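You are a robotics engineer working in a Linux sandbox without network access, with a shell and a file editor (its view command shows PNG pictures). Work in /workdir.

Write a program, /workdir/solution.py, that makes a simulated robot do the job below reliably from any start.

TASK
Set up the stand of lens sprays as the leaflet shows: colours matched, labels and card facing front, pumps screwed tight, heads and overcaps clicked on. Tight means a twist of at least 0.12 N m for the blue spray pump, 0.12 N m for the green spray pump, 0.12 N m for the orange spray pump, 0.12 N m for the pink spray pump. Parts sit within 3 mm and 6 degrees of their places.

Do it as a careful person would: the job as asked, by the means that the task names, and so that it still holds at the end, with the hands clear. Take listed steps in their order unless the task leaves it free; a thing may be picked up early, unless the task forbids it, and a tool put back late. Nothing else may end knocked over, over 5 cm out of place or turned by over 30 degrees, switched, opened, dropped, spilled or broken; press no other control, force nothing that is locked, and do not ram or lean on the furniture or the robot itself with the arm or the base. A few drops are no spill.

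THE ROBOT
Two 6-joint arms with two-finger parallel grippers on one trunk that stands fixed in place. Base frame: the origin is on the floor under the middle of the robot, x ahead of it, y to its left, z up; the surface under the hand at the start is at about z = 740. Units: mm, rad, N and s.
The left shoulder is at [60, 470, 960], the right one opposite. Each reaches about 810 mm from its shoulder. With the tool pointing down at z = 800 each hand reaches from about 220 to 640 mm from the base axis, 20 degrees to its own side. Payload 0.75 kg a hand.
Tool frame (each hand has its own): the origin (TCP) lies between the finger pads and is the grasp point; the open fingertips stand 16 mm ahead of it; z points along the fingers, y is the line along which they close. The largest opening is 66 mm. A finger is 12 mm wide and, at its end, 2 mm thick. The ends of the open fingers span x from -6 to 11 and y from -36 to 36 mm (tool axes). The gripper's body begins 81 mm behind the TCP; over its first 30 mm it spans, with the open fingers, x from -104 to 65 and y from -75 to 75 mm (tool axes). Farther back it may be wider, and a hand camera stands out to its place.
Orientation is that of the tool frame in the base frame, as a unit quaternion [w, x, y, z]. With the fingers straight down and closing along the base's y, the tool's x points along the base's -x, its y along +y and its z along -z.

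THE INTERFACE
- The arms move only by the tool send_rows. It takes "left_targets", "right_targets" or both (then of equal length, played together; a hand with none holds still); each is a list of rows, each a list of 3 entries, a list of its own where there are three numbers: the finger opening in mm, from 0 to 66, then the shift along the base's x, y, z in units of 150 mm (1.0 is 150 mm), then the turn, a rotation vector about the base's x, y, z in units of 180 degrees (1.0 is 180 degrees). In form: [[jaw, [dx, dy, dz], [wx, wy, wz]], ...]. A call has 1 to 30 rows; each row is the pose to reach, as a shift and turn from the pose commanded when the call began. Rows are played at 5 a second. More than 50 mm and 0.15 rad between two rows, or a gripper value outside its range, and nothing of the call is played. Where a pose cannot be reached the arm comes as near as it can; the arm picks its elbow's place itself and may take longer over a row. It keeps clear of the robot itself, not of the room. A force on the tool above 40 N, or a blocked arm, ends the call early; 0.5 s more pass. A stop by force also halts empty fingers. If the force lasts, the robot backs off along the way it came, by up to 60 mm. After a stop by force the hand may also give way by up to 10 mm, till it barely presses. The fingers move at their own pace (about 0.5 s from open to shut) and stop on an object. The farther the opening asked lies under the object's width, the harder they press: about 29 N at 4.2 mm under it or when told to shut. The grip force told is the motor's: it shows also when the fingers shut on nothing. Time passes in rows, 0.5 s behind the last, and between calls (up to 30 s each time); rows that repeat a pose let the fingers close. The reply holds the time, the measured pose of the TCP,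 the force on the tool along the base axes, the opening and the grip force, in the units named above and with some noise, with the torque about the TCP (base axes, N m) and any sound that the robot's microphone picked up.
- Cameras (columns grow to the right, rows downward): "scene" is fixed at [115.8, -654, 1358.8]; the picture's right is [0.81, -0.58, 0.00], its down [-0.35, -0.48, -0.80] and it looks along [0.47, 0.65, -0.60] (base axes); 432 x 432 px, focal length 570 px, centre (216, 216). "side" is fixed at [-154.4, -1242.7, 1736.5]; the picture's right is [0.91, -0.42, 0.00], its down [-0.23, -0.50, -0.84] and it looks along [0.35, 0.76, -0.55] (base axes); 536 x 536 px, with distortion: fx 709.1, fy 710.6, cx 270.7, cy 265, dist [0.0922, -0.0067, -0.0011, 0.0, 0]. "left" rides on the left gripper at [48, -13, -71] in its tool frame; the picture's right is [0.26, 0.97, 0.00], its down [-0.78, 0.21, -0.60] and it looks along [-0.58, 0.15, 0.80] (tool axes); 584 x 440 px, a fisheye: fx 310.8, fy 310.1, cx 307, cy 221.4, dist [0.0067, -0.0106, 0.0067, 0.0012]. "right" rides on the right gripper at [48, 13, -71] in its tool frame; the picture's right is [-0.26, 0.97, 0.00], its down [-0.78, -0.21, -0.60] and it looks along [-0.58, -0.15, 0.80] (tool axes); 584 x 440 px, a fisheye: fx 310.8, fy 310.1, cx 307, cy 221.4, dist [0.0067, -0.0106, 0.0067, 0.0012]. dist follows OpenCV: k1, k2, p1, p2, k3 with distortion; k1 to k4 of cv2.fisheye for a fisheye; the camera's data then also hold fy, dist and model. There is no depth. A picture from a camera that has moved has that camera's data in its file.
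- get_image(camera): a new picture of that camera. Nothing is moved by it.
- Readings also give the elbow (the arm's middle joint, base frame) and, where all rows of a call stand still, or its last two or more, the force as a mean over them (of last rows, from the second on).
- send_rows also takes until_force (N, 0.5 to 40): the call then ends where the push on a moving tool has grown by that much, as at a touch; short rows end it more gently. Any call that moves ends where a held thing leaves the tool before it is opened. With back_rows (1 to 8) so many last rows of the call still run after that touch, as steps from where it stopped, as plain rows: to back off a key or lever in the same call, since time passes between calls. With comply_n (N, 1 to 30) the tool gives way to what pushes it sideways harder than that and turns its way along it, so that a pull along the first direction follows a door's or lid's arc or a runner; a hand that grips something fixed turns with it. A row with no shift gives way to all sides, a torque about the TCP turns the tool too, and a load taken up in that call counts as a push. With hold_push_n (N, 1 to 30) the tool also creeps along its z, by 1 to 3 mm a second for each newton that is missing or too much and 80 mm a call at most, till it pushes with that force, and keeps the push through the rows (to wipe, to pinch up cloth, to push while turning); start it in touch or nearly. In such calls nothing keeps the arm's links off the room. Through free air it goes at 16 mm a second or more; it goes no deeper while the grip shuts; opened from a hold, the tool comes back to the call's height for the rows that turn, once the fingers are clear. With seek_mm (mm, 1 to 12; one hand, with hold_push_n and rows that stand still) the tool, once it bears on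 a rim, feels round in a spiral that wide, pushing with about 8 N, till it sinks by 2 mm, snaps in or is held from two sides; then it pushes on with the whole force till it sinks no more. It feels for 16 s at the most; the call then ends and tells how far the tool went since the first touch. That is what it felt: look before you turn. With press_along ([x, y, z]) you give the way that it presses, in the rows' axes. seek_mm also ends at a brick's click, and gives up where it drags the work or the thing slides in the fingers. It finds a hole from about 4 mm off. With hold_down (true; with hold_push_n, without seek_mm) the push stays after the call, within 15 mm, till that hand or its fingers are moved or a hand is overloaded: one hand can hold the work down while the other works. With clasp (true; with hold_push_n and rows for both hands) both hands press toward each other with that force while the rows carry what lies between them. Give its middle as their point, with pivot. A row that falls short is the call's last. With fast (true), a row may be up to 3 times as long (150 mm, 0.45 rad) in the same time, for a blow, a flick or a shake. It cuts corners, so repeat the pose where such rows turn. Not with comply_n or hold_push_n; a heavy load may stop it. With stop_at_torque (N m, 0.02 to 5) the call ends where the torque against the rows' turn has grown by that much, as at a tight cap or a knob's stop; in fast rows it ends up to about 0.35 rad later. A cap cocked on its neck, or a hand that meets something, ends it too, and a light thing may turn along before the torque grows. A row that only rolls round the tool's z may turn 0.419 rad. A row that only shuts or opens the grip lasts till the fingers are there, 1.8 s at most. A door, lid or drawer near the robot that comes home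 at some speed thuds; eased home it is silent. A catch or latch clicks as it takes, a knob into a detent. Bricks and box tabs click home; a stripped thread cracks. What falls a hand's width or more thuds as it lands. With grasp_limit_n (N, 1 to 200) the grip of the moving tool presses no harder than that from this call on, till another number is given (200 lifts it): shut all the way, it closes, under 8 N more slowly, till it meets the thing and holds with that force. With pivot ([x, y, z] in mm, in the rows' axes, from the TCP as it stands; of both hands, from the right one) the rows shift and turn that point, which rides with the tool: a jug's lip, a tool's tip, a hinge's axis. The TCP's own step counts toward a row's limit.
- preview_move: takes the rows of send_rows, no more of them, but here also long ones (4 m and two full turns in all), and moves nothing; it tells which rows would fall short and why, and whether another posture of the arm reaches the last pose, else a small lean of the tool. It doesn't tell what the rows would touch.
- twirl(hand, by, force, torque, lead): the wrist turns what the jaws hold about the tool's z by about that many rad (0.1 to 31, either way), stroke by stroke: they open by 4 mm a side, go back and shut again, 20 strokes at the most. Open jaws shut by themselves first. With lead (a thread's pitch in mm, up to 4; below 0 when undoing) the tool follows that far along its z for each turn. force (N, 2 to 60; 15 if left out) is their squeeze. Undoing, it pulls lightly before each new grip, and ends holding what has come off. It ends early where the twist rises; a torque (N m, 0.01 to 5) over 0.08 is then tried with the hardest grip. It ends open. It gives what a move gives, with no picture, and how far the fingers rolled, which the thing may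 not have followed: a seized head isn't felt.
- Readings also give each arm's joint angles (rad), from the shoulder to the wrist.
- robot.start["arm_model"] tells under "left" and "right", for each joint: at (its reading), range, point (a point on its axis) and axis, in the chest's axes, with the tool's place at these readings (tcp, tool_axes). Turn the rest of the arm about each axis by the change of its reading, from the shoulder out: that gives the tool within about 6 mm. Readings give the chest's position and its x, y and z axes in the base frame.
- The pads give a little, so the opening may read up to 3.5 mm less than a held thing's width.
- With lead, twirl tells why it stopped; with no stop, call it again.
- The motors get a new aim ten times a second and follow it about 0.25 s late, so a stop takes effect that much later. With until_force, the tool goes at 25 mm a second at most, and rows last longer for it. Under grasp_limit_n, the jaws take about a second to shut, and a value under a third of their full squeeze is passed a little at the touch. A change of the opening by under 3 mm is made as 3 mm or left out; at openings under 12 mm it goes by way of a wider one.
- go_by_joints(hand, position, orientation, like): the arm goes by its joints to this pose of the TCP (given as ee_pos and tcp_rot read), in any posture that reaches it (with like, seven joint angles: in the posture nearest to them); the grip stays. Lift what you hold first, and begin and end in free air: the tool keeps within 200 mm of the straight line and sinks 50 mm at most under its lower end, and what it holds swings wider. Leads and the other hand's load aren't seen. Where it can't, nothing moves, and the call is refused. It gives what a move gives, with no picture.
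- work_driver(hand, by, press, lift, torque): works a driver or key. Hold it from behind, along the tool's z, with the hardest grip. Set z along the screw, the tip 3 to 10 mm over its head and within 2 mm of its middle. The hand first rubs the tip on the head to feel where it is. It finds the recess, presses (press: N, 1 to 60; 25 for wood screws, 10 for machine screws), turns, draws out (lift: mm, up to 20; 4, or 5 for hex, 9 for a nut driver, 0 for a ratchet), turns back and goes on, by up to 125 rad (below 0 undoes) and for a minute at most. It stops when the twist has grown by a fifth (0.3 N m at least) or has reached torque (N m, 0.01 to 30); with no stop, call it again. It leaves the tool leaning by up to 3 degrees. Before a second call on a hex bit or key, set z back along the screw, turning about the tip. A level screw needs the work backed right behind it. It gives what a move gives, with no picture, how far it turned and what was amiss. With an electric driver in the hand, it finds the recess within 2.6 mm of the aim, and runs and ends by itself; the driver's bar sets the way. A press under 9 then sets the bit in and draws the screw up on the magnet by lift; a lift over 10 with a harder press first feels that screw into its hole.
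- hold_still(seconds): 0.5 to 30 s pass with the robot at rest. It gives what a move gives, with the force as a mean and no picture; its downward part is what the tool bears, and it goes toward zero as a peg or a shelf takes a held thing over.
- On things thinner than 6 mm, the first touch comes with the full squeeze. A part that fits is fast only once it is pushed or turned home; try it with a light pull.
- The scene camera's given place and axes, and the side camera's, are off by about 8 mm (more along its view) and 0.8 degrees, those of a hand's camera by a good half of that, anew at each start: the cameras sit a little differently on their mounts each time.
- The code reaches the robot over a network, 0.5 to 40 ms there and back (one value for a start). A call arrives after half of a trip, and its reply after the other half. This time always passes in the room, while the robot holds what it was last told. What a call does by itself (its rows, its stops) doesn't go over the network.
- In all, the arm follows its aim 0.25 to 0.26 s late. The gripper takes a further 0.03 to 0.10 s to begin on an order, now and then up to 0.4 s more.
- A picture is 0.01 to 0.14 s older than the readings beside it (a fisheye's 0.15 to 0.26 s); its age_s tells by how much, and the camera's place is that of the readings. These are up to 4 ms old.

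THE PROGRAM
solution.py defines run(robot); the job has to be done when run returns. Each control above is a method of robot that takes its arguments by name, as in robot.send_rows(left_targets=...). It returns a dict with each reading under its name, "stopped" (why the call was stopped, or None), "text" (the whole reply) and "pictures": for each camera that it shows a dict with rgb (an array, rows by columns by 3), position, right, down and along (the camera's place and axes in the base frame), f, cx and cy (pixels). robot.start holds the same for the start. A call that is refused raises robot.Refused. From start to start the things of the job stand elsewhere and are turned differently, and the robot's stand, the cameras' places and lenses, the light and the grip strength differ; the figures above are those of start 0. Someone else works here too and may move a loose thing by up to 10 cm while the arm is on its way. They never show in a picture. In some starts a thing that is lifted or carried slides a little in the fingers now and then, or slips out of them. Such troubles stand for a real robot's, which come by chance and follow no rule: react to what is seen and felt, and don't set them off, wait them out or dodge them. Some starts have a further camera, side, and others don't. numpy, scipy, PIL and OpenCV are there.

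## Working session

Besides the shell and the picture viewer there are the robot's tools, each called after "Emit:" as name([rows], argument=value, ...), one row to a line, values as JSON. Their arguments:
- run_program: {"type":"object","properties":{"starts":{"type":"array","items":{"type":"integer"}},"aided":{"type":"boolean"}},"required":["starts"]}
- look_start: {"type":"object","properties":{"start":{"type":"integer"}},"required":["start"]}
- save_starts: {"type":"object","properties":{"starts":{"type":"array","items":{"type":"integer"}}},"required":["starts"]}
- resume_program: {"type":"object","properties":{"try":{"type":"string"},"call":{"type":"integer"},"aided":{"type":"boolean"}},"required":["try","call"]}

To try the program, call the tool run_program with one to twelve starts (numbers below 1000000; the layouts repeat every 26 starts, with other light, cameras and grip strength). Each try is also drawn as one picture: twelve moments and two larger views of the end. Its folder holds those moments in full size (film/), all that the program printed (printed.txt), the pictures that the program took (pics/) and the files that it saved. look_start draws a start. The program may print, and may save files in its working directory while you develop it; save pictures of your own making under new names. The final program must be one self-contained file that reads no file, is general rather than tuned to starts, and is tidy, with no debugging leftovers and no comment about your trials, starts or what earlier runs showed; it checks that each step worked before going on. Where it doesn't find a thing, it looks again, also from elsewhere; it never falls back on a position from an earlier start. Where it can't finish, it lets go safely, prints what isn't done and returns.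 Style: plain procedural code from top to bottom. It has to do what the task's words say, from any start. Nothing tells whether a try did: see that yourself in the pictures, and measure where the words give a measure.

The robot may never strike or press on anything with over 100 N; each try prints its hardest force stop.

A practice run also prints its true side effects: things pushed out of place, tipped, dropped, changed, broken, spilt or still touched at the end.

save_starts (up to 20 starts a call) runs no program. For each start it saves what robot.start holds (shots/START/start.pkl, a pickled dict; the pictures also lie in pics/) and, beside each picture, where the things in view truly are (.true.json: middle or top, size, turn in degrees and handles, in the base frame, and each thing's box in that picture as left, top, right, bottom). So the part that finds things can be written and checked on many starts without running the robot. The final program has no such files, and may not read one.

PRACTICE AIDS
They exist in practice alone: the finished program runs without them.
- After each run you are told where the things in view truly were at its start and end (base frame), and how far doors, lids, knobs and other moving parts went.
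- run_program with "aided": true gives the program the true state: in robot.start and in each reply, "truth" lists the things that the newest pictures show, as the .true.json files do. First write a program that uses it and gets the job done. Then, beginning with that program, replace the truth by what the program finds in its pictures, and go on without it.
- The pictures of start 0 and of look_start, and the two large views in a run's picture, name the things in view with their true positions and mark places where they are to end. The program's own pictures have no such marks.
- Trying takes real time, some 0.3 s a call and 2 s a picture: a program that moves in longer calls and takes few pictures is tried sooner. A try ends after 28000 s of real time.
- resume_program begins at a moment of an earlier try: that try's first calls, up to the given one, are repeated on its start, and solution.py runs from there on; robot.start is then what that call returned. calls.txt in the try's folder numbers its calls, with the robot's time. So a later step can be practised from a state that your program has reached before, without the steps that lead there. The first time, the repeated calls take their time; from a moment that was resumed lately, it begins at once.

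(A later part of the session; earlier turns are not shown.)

```bash
cd /workdir && cat src/g_grasp.py src/h_find.py
```

```text
# ---------------------------------------------------------------- choosing grasps
# A grasp is the tool's pose in the frame of the thing. Where no single grasp serves at both
# ends of a move, the thing is set down on the way and taken anew.

# height on the thing, depth between the fingers, width, step between headings, cost
HOLDS = {"bottle": [(50, 4, 33.5, 90, 0), (48, 18, 33.5, 90, 3), (23, 18, 33.5, 90, 5), (70.5, 10.5, 16.5, 15, 5)],
         "pump": [(9.5, 10, 25, 15, 0)],
         "head": [(10, 10.5, 13.8, 15, 0)],
         "cap": [(15, 9, 22, 15, 0)]}
# angles by which the fingers may stand askew to a thing that they cannot reach squarely
ASKEW = {"bottle": (0, -7, 7, -14, 14, -21, 21, -28, 28, -35, 35, -40, 40), "card": (0, 4, 8, 11, 14, 17, 20)}
LIFT = {"bottle": 38, "pump": 72, "head": 22, "cap": 26, "card": 35}


def grasps_for(kind):
    """Grasps with the spots that they hold, their widths and their costs."""
    found = []
    if kind == "card":
        spots = [(y, 158, np.arange(30, 151, 10)) for y in (0, -60, 60)] + [
            (102, 158, np.arange(0, 61, 10)), (-102, 158, np.arange(120, 181, 10))]
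        for y, z, pitches in spots:
            for pitch in pitches * DEG:
                for rot in aimed(-90 * DEG, pitch, np.array([0, np.pi])):
                    found.append((pose((0, y, z) - rot @ (PAD + (0, 0, 2)), rot), (0, y, z), 3, abs(y) / 15))
    for height, depth, width, step, cost in HOLDS.get(kind, ()):
        for heading in np.arange(0, 360, step) * DEG:
            for rot in aimed(heading, np.arange(-175, 181, 5 if step == 90 or heading % (np.pi / 2) < 0.01 else 10) * DEG):
                if width > 30 or kind != "bottle" or rot[2, 2] < 0:
                    blind = kind == "head" and rot[0, 0] > -0.55
                    found.append((pose(height * UP - rot @ (PAD + (0, 0, depth)), rot), height * UP, width, cost + 4 * blind))
    return [np.array(column) for column in zip(*found)]


def backed_off(tools, share=1.0):
    """Where the open hand waits before it closes in on a grasp."""
    return moved(tools, share * (14 * UP - 30 * tools[..., :3, 2]))


def is_flipped(tools):
    """Whether the camera is above the fingers, where a held thing hides what is under it."""
    return tools[..., 2, 0] > 0.3


def posture_cost(hand, tools, kind):
    """How awkward tool poses are for taking or setting down; infinite where they can't be had."""
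    steep = np.arcsin(np.clip(-tools[..., 2, 2], -1, 1)) / DEG
    fair = (np.abs(tools[..., 2, 1]) < 0.12) & (steep > (-5 if kind == "card" else 28))
    room = np.min([joint_room(hand, t) for t in (tools[fair], moved(tools[fair], LIFT[kind] * UP), backed_off(tools[fair]))], 0)
    cost = np.full(fair.shape, np.inf)
    straight = np.maximum(1 - (solve_joints(hand, tools[fair])[:, 2] - JOINT_LOW[2]) / 0.7, 0)
    cost[fair] = np.where(room > 0, 3 * np.maximum(1 - room / 0.3, 0) ** 2 + 4 * straight ** 2 + 10 * straight ** 6, np.inf)
    return cost + ((steep - 58) / (40 if kind == "card" else 18)) ** 2 + 3 * is_flipped(tools)


def crowding_cost(hand, tools, widths, thing, at_rest):
    """The cost of coming near to other things on the way in and out of grasps."""
    cost = np.zeros(len(tools))
    for width in np.unique(widths):
        own = tools[widths == width]
        ways = np.concatenate([own, backed_off(own, 0.4), backed_off(own)])
        gap = clearance(hand, ways, min(width + (32 if at_rest is None else 12), 66), () if at_rest else (thing,), False,
                        not (at_rest and thing.get("hand")))
        gap = np.minimum(gap.reshape(3, -1).min(0), clearance(hand, moved(own, LIFT[thing["kind"]] * UP), width, (thing,), False, True))
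        gap -= 4 * (thing["kind"] == "card")
        cost[widths == width] = np.where(gap > -2, 2 * np.maximum(1 - gap / 4, 0) + 30 * np.maximum(0.5 - gap, 0), np.inf)
    return cost


def resting(kind, place, rot):
    """The pose of a thing that rests, turned so, with its middle over a place."""
    parts = SHAPES[kind]
    low = min((part["corners"] @ rot.T)[:, 2].min() for part in parts)
    return pose(np.asarray(place) - (rot @ parts[0]["middle"]) * (1, 1, 0) - low * UP, rot)


def free_spots(thing, count=6):
    """Places on the mat with room around them."""
    grid = np.array([(x, y, 0) for x in np.arange(-160, 70, 15) for y in np.arange(-250, 251, 15)], float)
    spots = apply(STATE["things"]["mat", None]["pose"], grid)
    room = gaps(spots + 12 * UP, 0, (thing, STATE["things"]["mat", None]), 90.0)
    merit, chosen = room - 0.12 * np.abs(spots[:, 1]) - 0.1 * np.abs(spots[:, 0] - 400), []
    merit[room < (45 if thing["kind"] == "bottle" else 28)] = -np.inf
    while len(chosen) < count and merit.max() > -np.inf:
        chosen.append(spots[merit.argmax()])
        merit[norm(spots - chosen[-1]) < 75] = -np.inf
    return chosen


def is_upright(thing):
    return place_of(thing)[2, 2] > 0.9


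def turned(frame, step):
    """A pose turned about its own z in all steps of so many degrees."""
    return list(frame @ pose(rot=turn(2, np.arange(0, 360, step) * DEG)))


def way_stations(thing):
    """Poses in which a thing may be set down on the mat on its way."""
    kind, stations = thing["kind"], []
    rots = [] if kind == "pump" else [np.eye(3)]
    if kind == "pump" or not is_upright(thing):
        rots += list(turn(1, np.pi / 2) @ turn(2, np.arange(4) * np.pi / 2))
    for spot in free_spots(thing):
        stations += [resting(kind, spot, turn(2, yaw) @ rot) for rot in rots for yaw in np.arange(0, 360, 30) * DEG]
    return stations


def plan_move(thing, goals, stations=(), hands=HANDS, makeshift=0.0):
    """The first leg of the best way to a goal; all goals but the first cost a makeshift's price on top."""
    kind, frame = thing["kind"], place_of(thing)
    sunk = (resting(kind, on_furniture(middle_of(thing)[None])[0], frame[:3, :3]) - frame)[2, 3]
    frame = moved(frame, sunk * (0 < sunk < 8) * UP)
    askew = np.array((0,) if thing.get("hand") else ASKEW.get(kind, (0,))) * DEG
    first, last = len(askew), len(askew) + len(goals)
    grasps, spots, widths, extra = grasps_for(kind)
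    poses = np.array([frame] * first + list(goals) + list(stations))
    tools = poses[:, None] @ grasps
    tools[:first] = pose(apply(frame, spots), turn(2, askew)[:, None]) @ moved(tools[0], -apply(frame, spots))
    cost = np.hstack([posture_cost(hand, tools, kind) + extra / 2 + (0 if hand in hands and not load_of(hand) else np.inf) for hand in HANDS])
    cost[:first] += 36 * np.abs(askew)[:, None]
    cost[first:last] += 15 * np.tile(is_flipped(tools[first:last]), 2) * (kind in SEATS)
    checked = np.zeros(len(poses), bool)
    while True:
        onward = np.full(len(poses), np.inf)
        onward[first], onward[first + 1:last] = 0, makeshift
        for _ in range(4):
            by_grasp = (cost + onward[:, None]).min(0)
            onward[last:] = (cost[last:] + by_grasp).min(1) + 7
        if not np.isfinite((cost[:first] + by_grasp).min()):
            return None
        rows, columns = [(cost[:first] + by_grasp).min(1).argmin()], []
        while not first <= rows[-1] < last:
            columns.append((cost[rows[-1]] + by_grasp).argmin())
            rows.append((cost[:, columns[-1]] + onward).argmin())
        if checked[rows].all():
            break
        for row in np.array(rows)[~checked[rows]]:
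            checked[row] = True
            for hand, own in zip(HANDS, np.split(cost[row], 2)):
                fair = np.isfinite(own)
                own[fair] += crowding_cost(hand, tools[row, fair], widths[fair], thing, None if 0 < row < first else row == 0)
    number, k = divmod(columns[0], len(grasps))
    STATE["dbg"] = [(HANDS[c // len(grasps)], spots[c % len(grasps)][2], [(np.round(np.array([np.arctan2(t[1, 2], t[0, 2]), np.arcsin(-t[2, 2])]) / DEG).tolist(), "F" * int(t[2, 0] > .3), round(float(cost[r, c]), 1)) for r in rows[i:i + 2] for t in [tools[r, c % len(grasps)]]]) for i, c in enumerate(columns)], round(askew[rows[0]] / DEG)
    return {"hand": HANDS[number], "grasp": grasps[k], "spot": spots[k], "width": widths[k], "askew": askew[rows[0]],
            "take": inverse(frame) @ tools[rows[0], k], "goal": poses[rows[1]], "last": rows[1] < last}




# ---------------------------------------------------------------- finding things
# Colour votes from all pictures give likely places; there each way of resting is tried against
# the colours and then the edges. Label, nozzle and opening tell which way round a thing is.

MAT_TOP = 749.0
SURVEY = [(300, 330, 950, 0, 100, 0), (420, 340, 940, -35, 80, 25), (490, 210, 970, -35, 55, -25),
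          (470, 60, 960, -15, 60, 35), (400, -30, 960, -45, 70, 0), (370, 30, 930, -30, 95, -25),
          (290, 130, 1010, 5, 75, 20), (270, 0, 930, -15, 105, 40), (400, 170, 930, -5, 85, -50),
          (330, 230, 910, -30, 60, 0), (430, 270, 1010, 0, 95, 0)]


def lattice(*axes):
    return np.stack(np.meshgrid(*axes, indexing="ij"), -1).reshape(-1, len(axes)).astype(float)


def ring(radius, count=12):
    return radius * turn(2, np.arange(count) * 2 * np.pi / count)[:, :, 0]


# points on a mark, points beside it, the way it faces, and the least contrast of a white mark (below 0: of a dark hollow)
MARK = {"bottle": (lattice([-16.7], [-9, -3, 3, 9], [27, 33, 49, 56]), lattice([-16.7], [-9, 0, 9], [14, 19]), FRONT, 0.36),
        "head": (lattice([-6.8], [-0.8, 0, 0.8], [8.7, 9.5, 10.3]),
                 np.array([(-5.4, -3.9, 9), (-6.4, 4, 9), (-5.4, -3.9, 7), (-6.4, 4, 7), (-6.6, 0, 4.5)]), FRONT, 0.2),
        "cap": (np.vstack([ring(3.3), ring(6), ring(8.3)]), ring(10.5), -UP, -0.3)}


def name_of(thing):
    return " ".join(filter(None, (thing["colour"], thing["kind"])))


def middle_of(thing):
    return apply(place_of(thing), SHAPES[thing["kind"]][0]["middle"])


def has_heading(thing):
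    return thing["kind"] not in ("pump", "cap") or abs(place_of(thing)[2, 2]) < 0.9


def survey():
    """Takes pictures from many postures and calibrates arms and cameras with them."""
    views = []
    for hand in HANDS:
        park(OTHER[hand])
        side, own = -SIDE[hand], []
        for x, y, z, heading, pitch, roll in SURVEY:
            travel(hand, pose((x, side * y - 30 * (side < 0), z), aimed(side * heading * DEG, pitch * DEG, side * roll * DEG)))
            own.append(look(hand))
        find_mount(hand, own)
        views += own
    for view in views:
        place_view(view, STATE["offset"][view["hand"]], STATE["mount"][view["hand"]])
    calibrate(views)
    return views


def on_furniture(points):
    """The places on table, mat, stand or rack that lie under points."""
    floor = np.full(len(points), -np.inf)
    for kind in FIXED:
        frame = STATE["things"][kind, None]["pose"]
        for part in SHAPES[kind]:
            local = apply(inverse(frame), points) * (1, 1, 0) + part["middle"] * UP
            inside = (local @ part["planes"][:, :3].T + part["planes"][:, 3]).max(1) < 0
            floor[inside] = np.maximum(floor[inside], frame[2, 3] + part["corners"][:, 2].max())
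    return np.c_[points[:, :2], floor]


def painted(view, points, paint):
    pixels = project(view, points)
    return likeness(sample(view["rgb"], pixels), paint) * in_picture(view, pixels)


def votes(views, points, paint):
    """The share of the pictures with a clear sight of each point that show a paint there."""
    shown = np.array([in_picture(view, project(view, points)) & in_sight(view, points, paint=paint) for view in views])
    return (shown * [painted(view, points, paint) for view in views]).sum(0) / (shown.sum(0) + 0.15 * len(views) ** 0.7)


def best_views(thing, views, count=7):
    """The nearest pictures that show most of a thing."""
    points, merits = outer_points(thing), []
    for view in views:
        own = apply(place_of(thing, view), points)
        share = (in_picture(view, project(view, own), 4) & in_sight(view, own, [thing])).mean()
        merits.append(share ** 2 / norm(own.mean(0) - view["eye"][:3, 3]) * (share > 0.3))
    return [views[k] for k in np.argsort(merits)[::-1][:count] if merits[k] > 0]


def colour_match(thing, views, frames=None):
    """For poses of a thing: the share of it that shows in its colour, and that of its surroundings."""
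    parts = [part for part in SHAPES[thing["kind"]] if part["paint"] == "own"]
    points = np.vstack([part["corners"][::5] for part in parts])
    middle, half = (points.min(0) + points.max(0)) / 2, np.ptp(points, axis=0) / 2
    shells = [middle + (points - middle) * (1 + grow / half) for grow in (-1.8, 3.5)]
    sums = np.zeros((2, 1 if frames is None else len(frames), 2))
    for view in views:
        own = place_of(thing, view)[None] if frames is None else frames
        for total, shell in zip(sums, shells):
            world = apply(own, shell).reshape(-1, 3)
            shown = in_picture(view, project(view, world))
            if len(own) == 1:
                shown &= in_sight(view, world, [thing], paint=thing["colour"])
            total += np.stack([painted(view, world, thing["colour"]) * shown, shown], 1).reshape(len(own), -1, 2).sum(1)
    return sums[..., 0] / (sums[..., 1] + 0.15 * len(points))


def mark_shown(thing, views, frame):
    """How strongly the pictures speak for (above 0) or against a thing's mark being where a pose has it."""
    total, (on, beside, facing, least) = 0.0, MARK[thing["kind"]]
    for view in views:
        world, sight = apply(frame, np.vstack([on, beside])), view["eye"][:3, 3] - apply(frame, on.mean(0))
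        weight = np.clip(unit(sight) @ frame[:3, :3] @ facing - 0.15, 0, 0.45) * min(700 / norm(sight), 4)
        if weight and in_picture(view, project(view, world)).all() and in_sight(view, world, [thing]).all():
            rgb = sample(view["rgb"], project(view, world)) + 12.0
            inner, outer = np.split(np.log(rgb.min(1)) if least > 0 else -np.log(rgb.max(1)), [len(on)])
            contrast = (inner.mean() if least > 0 else np.percentile(inner, 80)) - np.median(outer)
            total += weight * np.clip((contrast - abs(least)) / 0.22, -1, 1.5)
    return total


def orient(thing, views):
    """Turns a thing the way round that its mark shows; returns the way to look from if that is in doubt."""
    kind, middle = thing["kind"], SHAPES[thing["kind"]][0]["middle"]
    if kind not in MARK:
        return None
    rots = turn(0, np.array([0, np.pi])) if kind == "cap" else turn(2, np.arange(0, 360, 90 if kind == "bottle" else 10) * DEG)
    frames = thing["pose"] @ pose(middle - rots @ middle, rots)
    shown = np.array([mark_shown(thing, views, frame) for frame in frames])
    facings = frames[:, :3, :3] @ MARK[kind][2]
    best = shown.argmax()
    rivals = np.where(facings @ facings[best] < 0.6, shown, -np.inf)
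    thing["pose"] = frames[best]
    STATE["dbg"] = (shown[best], rivals.max())
    if shown[best] - rivals.max() > 1 and shown[best] > (0.5 if kind == "head" else -0.5):
        return None
    unsure = (shown > shown[best] - 1) & (facings[:, 2] > -0.5)
    return facings[np.argmax(np.where(unsure, -np.abs(shown) - 0.2 * facings[:, 0], -np.inf))]


def resting_turns(kind, raised):
    yaws = turn(2, np.arange(0, 360, 15) * DEG)
    standing, lying = {"bottle": (6, 24), "pump": (1, 0) if raised else (0, 24), "head": (1, 0), "cap": (1, 12)}[kind]
    return np.vstack([yaws[:standing], yaws[:lying] @ turn(1, np.pi / 2)])


def likely_spots(kind, colour, views):
    """The middles of the patches on the furniture that most pictures show in a colour."""
    grid = on_furniture(apply(the("mat")["pose"], lattice(np.arange(-225, 285, 3.5), np.arange(-330, 325, 3.5), [0])))
    grid = grid[grid[:, 2] < MAT_TOP + (40 if kind == "bottle" else 70)]
    grid = grid[np.argsort(-sum(painted(view, grid + 5 * UP, colour) for view in views))[:2500]]
    score, spots = votes(views, grid + 5 * UP, colour), []
    while len(spots) < 15 and score.max() > 0.35:
        peak = grid[score.argmax()]
        near = (norm(grid - peak) < 45) & (score > 0.6 * score.max()) & (grid[:, 2] == peak[2])
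        blob = connected_components(norm(grid[near, None] - grid[near]) < 6)[1]
        spots.append(grid[near][blob == blob[score[near].argmax()]].mean(0))
        score[norm(grid - peak) < 22] = 0
    return spots


def likely_poses(kind, colour, views):
    """The standing and the lying poses that match the colours best, each with the pictures that show it."""
    tried = {True: [], False: []}
    for spot in likely_spots(kind, colour, views):
        raised = spot[2] > MAT_TOP + 40
        frames = np.array([pose(spot, rot) if kind == "pump" and raised else resting(kind, spot, rot)
                           for rot in resting_turns(kind, raised)])
        thing = {"kind": kind, "colour": colour, "pose": frames[0]}
        seen = best_views(thing, views, 5)
        shifts = lattice([-2, -1, 0, 1, 2], [-2, -1, 0, 1, 2], [0]) * (5 if kind == "bottle" else 2.5)
        trials = moved(frames[:, None], shifts).reshape(-1, 4, 4)
        inner, outer = colour_match(thing, seen, trials)
        merit = (inner - 0.6 * outer) * (0.8 if raised != (kind == "pump") else 1)
        if kind == "pump" and not raised and seen:
            tube = apply(trials, lattice([0], [0], np.arange(-45, -4, 5))).reshape(-1, 3)
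            merit += 0.6 * inner * np.mean([painted(view, tube, "white") for view in seen], 0).reshape(len(trials), -1).mean(1)
        for upright, poses in tried.items():
            own = np.where((trials[:, 2, 2] > 0.9) == upright, merit, -1)
            poses += [(own.max(), trials[own.argmax()], seen)] * int(own.max() > 0.2)
    return [trial[1:] for poses in tried.values() for trial in sorted(poses, key=lambda trial: -trial[0])[:3]]


def find(sought, views):
    """Looks for a loose thing in pictures; tells whether it is found."""
    kind, colour, found = sought["kind"], sought["colour"], []
    STATE["things"].pop((kind, colour), None)
    STATE["dbg"] = []
    for frame, seen in likely_poses(kind, colour, views) if views else ():
        thing = {"kind": kind, "colour": colour, "pose": frame}
        edges = fit(thing, seen, [4, 4, 1.5, 0, 0, 0.2 * has_heading(thing)]) - 0.12 * (kind == "pump" and not is_upright(thing))
        inner, outer = colour_match(thing, seen)[:, 0]
        found.append((edges + inner - 0.6 * outer, edges > 0.2 and inner > 0.55 and edges + inner > 0.9, thing["pose"]))
        STATE["dbg"] = sorted(STATE["dbg"] + [np.array([found[-1][0], edges, inner, outer])], key=lambda f: -f[0])[:2]
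    _, good, frame = max(found, key=lambda trial: trial[0], default=(0, False, None))
    if good:
        STATE["things"][kind, colour] = sought
        sought.update(pose=frame, hand=None, base=None)
    return good


def view_of(points, things=(), earlier=(), toward=None, away=150):
    """A list of one picture of points by the free hand that is better placed for it, or of none."""
    views = []
    for hand in sorted(HANDS, key=lambda hand: norm(shoulder(hand) - points[0])):
        if not views and not load_of(hand):
            make_room(hand)
            views = watch(hand, points, things, earlier, toward, away)
    return views


def search(thing, views):
    """Looks over ever more of the table, outward from where a thing was thought to be, till it is found."""
    spots = on_furniture(apply(the("mat")["pose"], lattice(np.arange(-200, 270, 30), np.arange(-300, 301, 30), [0])))
    spots = spots[spots[:, 2] < MAT_TOP + 70] + 10 * UP
    spots = spots[gaps(spots, 0) > 0]
    spots = spots[np.argsort(norm(spots - middle_of(thing)))]
    for _ in range(25):
        for view in views:
            spots = spots[~(in_picture(view, project(view, spots), 20) & in_sight(view, spots) & (norm(spots - view["eye"][:3, 3]) < 400))]
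        if not len(spots):
            break
        new, spots = view_of(spots[:1], toward=UP, away=250), spots[1:]
        views += new
        if new and find(thing, views):
            return
    raise Failed(f"the {name_of(thing)} is not found")


def is_still_there(thing):
    """Looks at a thing's place from up to three sides."""
    views = []
    for _ in range(3):
        views += view_of(middle_of(thing)[None], [thing] + riders(thing), views, away=180)
        if fit_resting(thing, views[-1:], 3, 3) > 0.2:
            return True
    return False


def inspect(thing):
    """Makes sure by fresh pictures where a thing is and which way round."""
    thing["sure"] = bool(thing.get("base") or thing["kind"] == "card") and is_still_there(thing)
    if thing["sure"]:
        return
    if thing["kind"] == "card":
        raise Failed("the card is not where it was")
    views, toward = [], None
    for _ in range(5):
        views += view_of(middle_of(thing)[None], [thing], views, toward, 150 if views else 220)
        if not find(thing, views):
            search(thing, views)
        toward, asked = orient(thing, views), toward
        note("inspect", name_of(thing), middle_of(thing), thing["pose"][:3, 0], thing["pose"][2, 2], toward, STATE["dbg"])
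        thing["sure"] = toward is None
        if (thing["sure"] or (asked is not None and toward @ asked > 0.9)) and len(best_views(thing, views)) > 1:
            break
    fit_resting(thing, best_views(thing, views), 2)


def find_stand(stand, views):
    """Looks for the dark block that is the stand; tells whether it is found."""
    STATE["things"].pop(("stand", None), None)
    xs, ys = np.arange(330, 740, 5), np.arange(-330, 330, 5)
    dark = votes(views, lattice(xs, ys, [MAT_TOP + 30]), "dark").reshape(len(xs), len(ys)).astype(np.float32)
    STATE["things"]["stand", None], before, trials = stand, stand["pose"], []
    for yaw in np.arange(-45, 46, 3) * DEG:
        local = np.abs(lattice(np.arange(-160, 161, 5), np.arange(-170, 171, 5), [0]) @ turn(2, yaw))[:, :2] - (45, 135)
        inside, around = local.max(1) < 0, np.abs(local.max(1) - 18) < 12
        match = cv2.filter2D(dark, -1, (inside / inside.sum() - around / around.sum()).reshape(65, -1))
        i, j = np.unravel_index(match.argmax(), match.shape)
        trials.append((match.max(), xs[i], ys[j], yaw))
    match, x, y, yaw = max(trials)
    put(stand, pose((x, y, before[2, 3]), turn(2, yaw)))
    if match > 0.25 and fit(stand, best_views(stand, views, 10), [6, 6, 2, 0, 0, 0.04], 12) > 0.15:
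        return True
    put(stand, before)
    return False


def check_stand():
    """Looks whether the stand is where it was, and finds it anew if not."""
    stand, views = the("stand"), []
    for side in (0, -1, 1):
        views += view_of(middle_of(stand)[None] + 20 * UP, [stand] + riders(stand), toward=(-0.5, 0.7 * side, 1), away=270)
        if not views or fit_resting(stand, views, 4, 2) > 0.25:
            return
    find_stand(stand, views)


def find_kit(views):
    """Finds the stand, and with it the mat and the fixtures; then the card in its holder."""
    stand = {"kind": "stand", "colour": None, "pose": pose(MAT_TOP * UP)}
    if not find_stand(stand, views):
        raise Failed("the stand is not found")
    STATE["things"].update({(kind, None): dict(stand, kind=kind) for kind in FIXED})
    card = {"kind": "card", "colour": None, "pose": stand["pose"] @ pose(GROOVE)}
    card["sure"] = fit(card, best_views(card, views, 8), [4, 4, 2, 0, 0.05, 0.02]) > 0.2
    STATE["things"]["card", None] = card


def find_all(views):
    """Finds the kit and its parts; a part that is not found is first sought where its kind is kept."""
    find_kit(views)
    kept = {"bottle": GROOVE + (70, 0, 0), "pump": (115, -165, 56), "cap": (-110, -220, 0), "head": (0, -220, 0)}
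    parts = {(kind, colour): {"kind": kind, "colour": colour, "pose": the("mat")["pose"] @ pose(place), "sure": False}
             for kind, place in kept.items() for colour in COLOURS}
    for thing in [thing for thing in parts.values() if find(thing, views)]:
        seen = best_views(thing, views)
        thing["sure"] = orient(thing, views) is None and len(seen) > 2
        fit(thing, seen, [2, 2, 1.5, 0, 0, 0.1 * has_heading(thing)], 4)
    for key, thing in parts.items():
        if key not in STATE["things"]:
            attempt(inspect, thing, 1)
    return parts
```

```bash
cd /workdir && cat src/i_ops.py
```

```text
# ---------------------------------------------------------------- taking and setting down

GRIP = {"bottle": 20, "pump": 20, "head": 200, "cap": 200, "card": 200}
# narrow places on a thing's way down: its height over the seat there, the height on the thing of the
# part that has to enter, the height to go on to, and how low and how near the middle it is once through
GATES = {"bottle": [(20, 0, -5, 5, 4)], "pump": [(62, -50, 15, 57, 7), (12, 0, -1, 9, 3.5)],
         "head": [(6.9, 0, -2, 5.6, 4)], "cap": [(22.2, 0, 3, 11, 5)]}


def fit_resting(thing, views, wide=4.0, high=1.5):
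    """Measures where a thing rests; what it sits on is measured first, with all things on it at their seats."""
    if thing.get("base"):
        fit_resting(thing["base"], views, *((1.0, 0.7) if thing["base"].get("base") else (3.0, 2.0)))
    elif thing["kind"] == "stand":
        thing["pose"] = moved(thing["pose"], 0.3 * (the("mat")["pose"] - thing["pose"])[2, 3] * UP)
        for rider in riders(thing):
            rider["pose"] = rider["base"]["pose"] @ rider["seat"]
    b = thing["pose"]
    lean, yaw = 0.02 * (thing["kind"] == "card"), (0.04 if thing["kind"] in HOLDS else 0.006) * wide * has_heading(thing)
    quality = fit(thing, views, [wide, wide, high, lean, lean, yaw], max(2 * wide, 3))
    note("rest fit", name_of(thing), quality, thing["pose"][:3, 3] - b[:3, 3], rotvec(thing["pose"][:3, :3] @ b[:3, :3].T)[2] / DEG)
    return quality


def has_slipped_out(thing):
    return opening(thing["hand"]) < thing["width"] - max(1.2, 0.2 * thing["width"])


def fit_held(thing, views):
    """Measures how a thing sits in the fingers, which it may have slid or rolled in."""
    if has_slipped_out(thing):
        raise Failed(f"the {name_of(thing)} has slipped out")
    swivel = 0.07 * (thing["kind"] in ("head", "bottle") and thing["width"] < 20)
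    near, far = ([1.5, 0.4, 1.5, 0.02, 0.05, 0.02], 4), ([4, 0.4, 4, 0.02, 0.2, 0.02], 10)
    if thing["kind"] == "card":
        near, far = ([1.5, 1.5, 1.5, 0.012, 0.015, 0.012], 4), ([8, 3, 8, 0.03, 0.08, 0.03], 22)
    begin, trials, pad = thing["pose"], [], PAD + (0, 0, 8)
    rolls = [begin @ pose(rot=turn(2, angle)) for angle in (0.25, -0.25, 0.5, -0.5, 0.8, -0.8) if swivel]
    pivots = [pose(pad, turn(1, angle)) @ pose(-pad) @ begin for angle in (0.15, -0.15, 0.3, -0.3) if thing["kind"] == "card"]
    for search, frame in [(near, begin), (far, begin)] + [(near, roll) for roll in rolls] + [(far, pivot) for pivot in pivots]:
        thing["pose"] = frame
        trials.append((fit(thing, views, *search, swivel) * (0.82 if trials else 1), thing["pose"]))
        if trials[-1][0] > 0.56:
            break
    quality, thing["pose"] = max(trials, key=lambda trial: trial[0])
    note("held fit", name_of(thing), np.array([trial[0] for trial in trials]), thing["pose"][:3, 3] - begin[:3, 3], rotvec(thing["pose"][:3, :3] @ begin[:3, :3].T) / DEG)
    return quality


def grip(hand, force):
    play(hand, [], jaw=0, rest=7, grasp_limit_n=force)
    return opening(hand)


def is_free(hand, tool, jaw=None, margin=8.0):
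    return joint_room(hand, tool) > 0 and clearance(hand, tool[None], jaw)[0] > margin


def close_in(hand, thing, grasp, jaw):
    """Brings the open fingers round a thing, and measures its place on the way."""
    begin, views, is_card = place_of(thing), [], thing["kind"] == "card"
    tool = begin @ grasp
    if is_card:
        stops = [moved(backed_off(tool, 2), -aside * begin[:3, 0]) for aside in (80, 40)] + [backed_off(tool, 1.2)]
    else:
        stops = [backed_off(tool, 2.5), backed_off(tool, 1.2)]
    for stop in [stop for stop in stops if is_free(hand, stop, jaw, 3)] or [backed_off(tool)]:
        travel(hand, moved(stop, (place_of(thing) - begin)[:3, 3]), jaw=jaw)
        views.append(look(hand))
        if (fit_held if thing.get("hand") else fit_resting)(thing, views if is_card else views[-1:]) < 0.18:
            raise Failed(f"the {name_of(thing)} is not where it was")
    slide(hand, moved(backed_off(place_of(thing) @ grasp, 0.3), 8 * UP), pace=12, rest=1)
    if not is_card:
        fit_resting(thing, [views[-1], look(hand)], 2)
    slide(hand, moved(place_of(thing) @ grasp, 4 * UP), pace=6)
    descend(hand, place_of(thing) @ grasp, PAD + (0, 0, 10), within=0.8)


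def take(thing, plan):
    """Grips a thing as planned; from the other hand, if that one holds it."""
    hand, kind, giver, askew = plan["hand"], thing["kind"], thing.get("hand"), plan["askew"]
    if not giver:
        park(OTHER[hand])
    close_in(hand, thing, plan["take"], plan["width"] + (32 if askew else 26 if kind == "card" else 12))
    in_hand, home = inverse(tool_pose(hand)) @ place_of(thing), place_of(thing)
    if askew and not is_upright(thing):
        lever = home[:3, 2] * np.clip(3 * (plan["spot"] - SHAPES[kind][0]["middle"])[2], -28, 28)
        drive(hand, line_to(hand, moved(tool_pose(hand), np.sin(askew) * np.cross(UP, turn(2, askew) @ lever)), 3), pace=3)
    width = grip(hand, 12 if askew and kind == "card" else GRIP[kind])
    note("width", width, STATE["reading"][hand + "_gripper_force"])
    if not max(plan["width"] - 4, 1) < width < plan["width"] + 2.5 + (45 if kind == "card" else 12) * abs(askew):
        raise Failed(f"the fingers did not close on the {name_of(thing)}")
    thing.update(pose=in_hand, hand=hand, base=None, home=home, depth=0.0, ready=False, width=min(width, plan["width"] - 1))
    centre_in_hand(thing, plan)
    if giver:
        withdraw(giver, 30)
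    else:
        lift(hand, LIFT[kind])
    if kind != "card":
        fit_held(thing, [look(hand)])
    elif askew:
        while opening(hand) > 5 and (place_of(thing) - home)[2, 3] < 70:
            lift(hand, 20)
        note("width", opening(hand), grip(hand, GRIP[kind]))
        fit_held(thing, watch(OTHER[hand], apply(place_of(thing), [60 * UP, 150 * UP]), [thing], toward=FRONT + 0.5 * UP, away=270))


def centre_in_hand(thing, plan):
    """The closing fingers centre a thing between them and square it to their faces."""
    nominal, now = inverse(plan["grasp"]), thing["pose"]
    contact = apply(plan["grasp"], PAD + (0, 0, 8))
    rot = turn(1, rotvec(now[:3, :3] @ nominal[:3, :3].T)[1]) @ nominal[:3, :3]
    thing["pose"] = pose(apply(now, contact) * (1, 0, 1) + (0, PAD[1], 0) - rot @ contact, rot)


def withdraw(hand, jaw):
    """Opens the fingers and backs off as far as there is room."""
    set_jaw(hand, jaw)
    for tool in [backed_off(tool_pose(hand), share) for share in (1.3, 1, 0.6)] + [moved(tool_pose(hand), 25 * UP)]:
        if joint_room(hand, tool) > -0.05:
            return slide(hand, tool, pace=8, rest=1)


def make_room(hand):
    """Parks the other hand, if it is empty and can get away."""
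    try:
        if not load_of(OTHER[hand]):
            park(OTHER[hand])
    except Failed as trouble:
        print(trouble)


def let_go(thing, base=None):
    hand = thing["hand"]
    if base:
        make_room(hand)
    drive(hand, [joints(hand)], pace=4)
    thing.update(pose=place_of(thing), hand=None)
    if base:
        seat_on(thing, base, inverse(base["pose"]) @ thing["pose"])
    withdraw(hand, thing["width"] + (22 if thing["kind"] == "card" else 12))
    return hand


def tool_for(thing, goal, height=0.0):
    return moved(goal @ inverse(thing["pose"]), height * UP)


def best_goal(thing, goals, height=20.0):
    """Of several goals for a held thing, the one that its hand reaches best; a head faces as nearly to the front as it can."""
    hand, tools = thing["hand"], tool_for(thing, np.reshape(goals, (-1, 4, 4)))
    room = np.minimum(joint_room(hand, tools), joint_room(hand, moved(tools, height * UP)))
    gap = np.full(len(tools), -np.inf)
    if (room > -0.08).any():
        gap[room > -0.08] = clearance(hand, tools[room > -0.08], opening(hand) + 10, loaded=False, alone=True)
    if not (gap > -2).any():
        raise Failed(f"the {name_of(thing)} cannot be brought to its place as it is held")
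    reach, facing = solve_joints(hand, tools)[:, 2], np.array(goals)[:, 0, 0] * (thing["kind"] == "head")
    return goals[np.argmax(np.minimum(gap, 4) + 8 * np.minimum(room, 0.3) + 3 * np.minimum(reach, 1.2) + 60 * facing * (room > 0))]


def set_down(thing, goal, depth=0.0):
    """Sets a held thing down on the mat, or into a hole of some depth."""
    hand = thing["hand"]
    make_room(hand)
    travel(hand, tool_for(thing, goal, depth + 22))
    fit_held(thing, [look(hand)])
    slide(hand, tool_for(thing, goal, depth + 9), pace=6)
    descend(hand, tool_for(thing, goal), apply(thing["pose"], -depth * UP), depth or 4, -6, 3, 0.6 if depth else 2)
    let_go(thing)
    thing["pose"] = pose(thing["pose"][:3, 3], goal[:3, :3])
    if fit_resting(thing, [look(hand)], 3, 2) < 0.2:
        thing["sure"] = False


def line_up(thing, base, seat, rot, height):
    """Brings a held thing right over its seat on a base, as the hand's camera sees both."""
    hand = thing["hand"]
    above = tool_for(thing, pose(apply(base["pose"], seat), rot), height + 15)
    back = moved(above, 6 * UP - 28 * unit(above[:3, 2] * (1, 1, 0)))
    travel(hand, back if is_free(hand, back, margin=3) else moved(above, 10 * UP))
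    views = [look(hand)]
    fit_held(thing, views)
    fit_resting(base, views, *((1, 1) if base.get("base") else (3, 2)))
    goal = best_goal(thing, [pose(apply(base["pose"], seat), rot)], height)
    slide(hand, tool_for(thing, goal, height + 15), pace=10, rest=1)
    return goal


def stand_by(thing, base, point, sinking):
    """Brings the free hand's camera to the side of a held thing; tells whether it sees a point from there."""
    hand, watcher = thing["hand"], OTHER[thing["hand"]]
    tool = tool_pose(hand)
    across = tool[:3, 1] * np.sign(tool[:3, 1] @ (shoulder(watcher) - point))
    return not load_of(watcher) and watch(watcher, np.array([point, point + 10 * UP]), [thing, base],
                                          [{"eye": tool @ STATE["lens"][hand]["mount"]}], across + 0.5 * UP, 130, sinking) != []


def seen_goal(thing, base, seat, rot, tip, watched):
    """A held thing's goal as its hand's camera shows it; a look from the side sets it along that line of sight."""
    view, slack = look(thing["hand"]), (1, 1) if base.get("base") else (2, 2)
    if fit_held(thing, [view]) < 0.12:
        raise Failed(f"the {name_of(thing)} is not seen in the hand")
    if fit_resting(base, [view], *slack) < 0.15 and best_views(base, [view]):
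        raise Failed(f"the {name_of(base)} is not where it was")
    goal, point = pose(apply(base["pose"], seat), rot), apply(place_of(thing), tip)
    sight = unit(point - view["eye"][:3, 3])
    if watched:
        side, poses = look(OTHER[thing["hand"]]), [(other, other["pose"]) for other in STATE["things"].values()]
        quality = fit_resting(base, [side], *slack)
        point = point + apply(base["pose"], seat) - goal[:3, 3] + thing["depth"] * sight
        thing["pose"] = moved(thing["pose"], (point - apply(place_of(thing), tip)) @ tool_pose(thing["hand"])[:3, :3])
        quality = min(quality, fit(thing, [side], [2, 2, 2, 0.015, 0.015, 0.015], 6))
        shift, other_sight = apply(place_of(thing), tip) - point, unit(point - side["eye"][:3, 3])
        for other, frame in poses:
            other["pose"] = frame
        across = sight - (sight @ other_sight) * other_sight
        thing["depth"] += (shift @ across) / (across @ across + 0.05) * (quality > 0.28)
        note("  side", quality, shift, "angle", np.arccos(sight @ other_sight) / DEG, "depth", thing["depth"],
             "rest", shift @ unit(np.cross(sight, other_sight)))
    return moved(goal, -thing["depth"] * sight)


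def press(hand, limit):
    """Leans down with the fingertips by steps of a few newtons, up to a force or till a snap is heard, and eases off."""
    begin = apply(tool_pose(hand), FINGERTIP)
    for _ in range(16):
        force = np.array(STATE["reading"][hand + "_wrist_force"])
        if STATE["snaps"] or force[2] > limit - 1 or norm(force) > 35 or norm(apply(tool_pose(hand), FINGERTIP) - begin) > 12:
            break
        push = jacobian(hand, joints(hand), begin)[:3].T @ (-(3.5 if norm(force) < 27 else 1.8) * UP) / STIFFNESS
        play(hand, [STATE["aim"][hand] + push], pace=3, rest=2)
        note("   press", apply(tool_pose(hand), FINGERTIP) - begin, STATE["reading"][hand + "_mean force"])
    drive(hand, [joints(hand)], pace=6)
    return force[2]


def pass_gate(thing, base, seat, goal, gate, watched, aside):
    """Centres a held thing just over a gate and lowers it; returns its goal and whether it got through."""
    hand, (entry, tip, lowest, passed, near) = thing["hand"], gate
    for _ in range(5):
        descend(hand, tool_for(thing, moved(goal, aside)), apply(thing["pose"], tip * UP), entry, entry + 3.5)
        goal = seen_goal(thing, base, seat, goal[:3, :3], tip * UP, watched)
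        miss = miss_at(hand, tool_for(thing, moved(goal, aside)), apply(thing["pose"], tip * UP), entry)
        note("  MISS", name_of(thing), miss[:2], (place_of(thing) - goal)[2, 3], miss[3:] / DEG)
        if norm(miss[3:]) > 3.5 * DEG or norm(miss[:2]) > 5:
            lift(hand, 9)
            slide(hand, tool_for(thing, best_goal(thing, [goal], entry), entry + 12), pace=8)
        elif norm(miss[:2]) < 1.5 or (place_of(thing) - goal)[2, 3] < entry - 1:
            break
    for rubbed in (False, True):
        height = descend(hand, tool_for(thing, moved(goal, aside)), apply(thing["pose"], tip * UP), entry, lowest, min(entry / 3, 4))
        if STATE["snaps"]:
            return goal, True
        if height > lowest + 1 or thing["kind"] in ("head", "cap"):
            goal = seen_goal(thing, base, seat, goal[:3, :3], tip * UP, watched)
        miss = (place_of(thing) - goal)[:3, 3]
        note("  DOWN", name_of(thing), miss, STATE["reading"][hand + "_wrist_force"])
        if miss[2] < passed and norm(miss[:2]) < near:
            return goal, thing["kind"] != "head" or takes_stem(thing, base, goal, watched)
        if not rubbed and not tip and miss[2] > entry - 5:
            rub(hand, tool_for(thing, goal), thing["pose"][:3, 3])
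    return goal, False


def takes_stem(head, pump, goal, watched):
    """Presses a held head; tells whether it snaps on or is at least well down the stem."""
    press(head["hand"], 26)
    if STATE["snaps"]:
        return True
    miss = (place_of(head) - seen_goal(head, pump, SEATS["head"], goal[:3, :3], 0 * UP, watched))[:3, 3]
    note("PRESSED", name_of(head), miss)
    return miss[2] < 3.6 and norm(miss[:2]) < 2


def insert(thing, base, seat, rot):
    """Lowers a held thing through its gates to a seat on a base; where it bears on a rim, it is lifted and tried anew."""
    hand, gates = thing["hand"], GATES[thing["kind"]]
    goal = line_up(thing, base, seat, rot, gates[0][0])
    watched = stand_by(thing, base, goal[:3, 3] + gates[-1][0] * UP, gates[0][0] + 15)
    note("WATCHED", watched)
    goal = seen_goal(thing, base, seat, goal[:3, :3], gates[0][1] * UP, watched)
    ahead = unit(tool_pose(hand)[:3, 2] * (1, 1, 0))
    for gate in gates:
        for along, across in ((0, 0), (0, 0), (1, 0), (-1, 0), (0, 1), (0, -1)):
            goal, through = pass_gate(thing, base, seat, goal, gate, watched, along * ahead + across * np.cross(UP, ahead))
            if through or not draw_out(thing, gate[0] + 8 - (place_of(thing) - goal)[2, 3]):
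                break
            slide(hand, tool_for(thing, goal, gate[0] + 11), pace=6)
        else:
            raise Failed(f"the {name_of(thing)} does not go into its place")


def pick_up(thing, goals):
    """Takes a thing in a grasp that suits one of its goals; where none does, it is set down on the way."""
    for stops in range(6):
        if thing.get("hand") and thing["ready"]:
            return
        if not thing["sure"]:
            inspect(thing)
        stations = way_stations(thing)
        if thing["sure"]:
            plan = plan_move(thing, goals, stations, makeshift=(6 if stops else 16) * (thing["kind"] == "head"))
        else:
            plan = plan_move(thing, [frame for frame in stations if norm(rotvec(frame[:3, :3] @ thing["pose"][:3, :3].T)) > 1])
        if plan is None:
            raise Failed(f"no way is found to move the {name_of(thing)}")
        note("PLAN", name_of(thing), STATE["dbg"])
        take(thing, plan)
        thing["ready"] = plan["last"] and thing["sure"]
        if not thing["ready"]:
            set_down(thing, plan["goal"])
    raise Failed(f"the {name_of(thing)} could not be taken the right way round")


# ---------------------------------------------------------------- mishaps

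def base_under(load):
    """The bottle or the pump on which a held part belongs, if the part is right over it."""
    base = STATE["things"].get(("bottle" if load["kind"] == "pump" else "pump", load["colour"]))
    if load["kind"] in SEATS and base and (np.abs(place_of(load)[:3, 3] - apply(base["pose"], SEATS[load["kind"]])) < (10, 10, 24)).all():
        return base
    return None


def has_come_along(bottle, shift, view):
    """Whether a picture shows a bottle shifted rather than at rest."""
    rest, qualities = bottle["pose"], []
    for frame in (moved(rest, shift), rest):
        put(bottle, frame)
        qualities.append(fit(bottle, [view], [1, 1, 1, 0.02, 0.02, 0.02], 3))
    put(bottle, rest)
    note("ALONG", np.array(qualities), shift)
    return qualities[0] > qualities[1] + 0.08


def draw_out(load, height):
    """Lifts a held thing and tells whether it came free; if its bottle comes along, both are let down again."""
    hand, begin, engaged = load["hand"], place_of(load), base_under(load)
    if not STATE["snaps"]:
        lift(hand, 12 if engaged else max(height, 6))
    shift = (place_of(load) - begin)[:3, 3]
    if STATE["snaps"] or (engaged and has_come_along(the("bottle", load["colour"]), shift, look(hand))):
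        drive(hand, line_to(hand, tool_for(load, begin), 3), pace=3)
        return False
    if height > shift[2] + 5:
        lift(hand, height - shift[2])
    return True


def put_aside(load):
    """Sets a held thing down where it can be taken anew: a pump in its rack, anything else on the mat."""
    if load["kind"] == "pump" and load["home"][2, 2] > 0.9:
        return set_down(load, best_goal(load, turned(load["home"], 15), LIFT["pump"]), 50)
    rot = place_of(load)[:3, :3]
    try:
        goal = best_goal(load, [moved(station, up * UP) for station in way_stations(load) for up in (0, 4)])
    except Failed:
        goal = best_goal(load, [resting(load["kind"], spot + 10 * UP, turn(2, yaw * DEG) @ rot)
                                for spot in free_spots(load) for yaw in range(0, 360, 30)])
    set_down(load, goal)


def recover(keep):
    """Frees the hands after a mishap; the card stays held, and if asked, so does a part that is held right."""
    for hand in sorted(HANDS, key=lambda hand: load_of(hand) is None):
        load = load_of(hand)
        if load and has_slipped_out(load):
            base = base_under(load)
            load.update(pose=place_of(load), hand=None, sure=False)
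            if base:
                seat_on(load, base, pose(SEATS[load["kind"]] + 3 * UP))
            elif load["kind"] != "card":
                load["pose"] = moved(load["pose"], (MAT_TOP + 15 - middle_of(load)[2]) * UP)
                STATE["things"].pop((load["kind"], load["colour"]))
        elif load:
            points, base = apply(place_of(load), outer_points(load)), base_under(load)
            height = next((up for up in range(0, 100, 8) if gaps(points + up * UP, 0, (load,)).min() > 5), 0)
            if height and not draw_out(load, height + 6):
                let_go(load, base)
        if not load_of(hand) and clearance(hand, tool_pose(hand)[None], alone=True)[0] < 10:
            withdraw(hand, max(opening(hand) + 12, STATE["jaw"][hand]))
    for load in filter(None, map(load_of, HANDS)):
        if load["kind"] != "card" and not (keep and load["ready"]):
            put_aside(load)
    check_stand()


def attempt(step, thing, tries=4):
    """Does a step on a thing, if need be several times; tells whether it worked."""
    STATE["snaps"], worked = thing.get("snaps", 0), False
    for left in range(tries)[::-1]:
        try:
            step(thing)
            worked = True
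            break
        except Failed as trouble:
            print(f"{name_of(thing)}: {trouble}")
            note("TROUBLE", step.__name__, BASE[0] + len(TEXTS))
        for _ in range(3):
            try:
                recover(left % 2 == 1)
                break
            except Failed as trouble:
                print(f"while freeing the hands: {trouble}")
        thing["sure"] = bool(thing.get("hand"))
    thing["snaps"], STATE["snaps"] = STATE["snaps"], 0
    return worked
```

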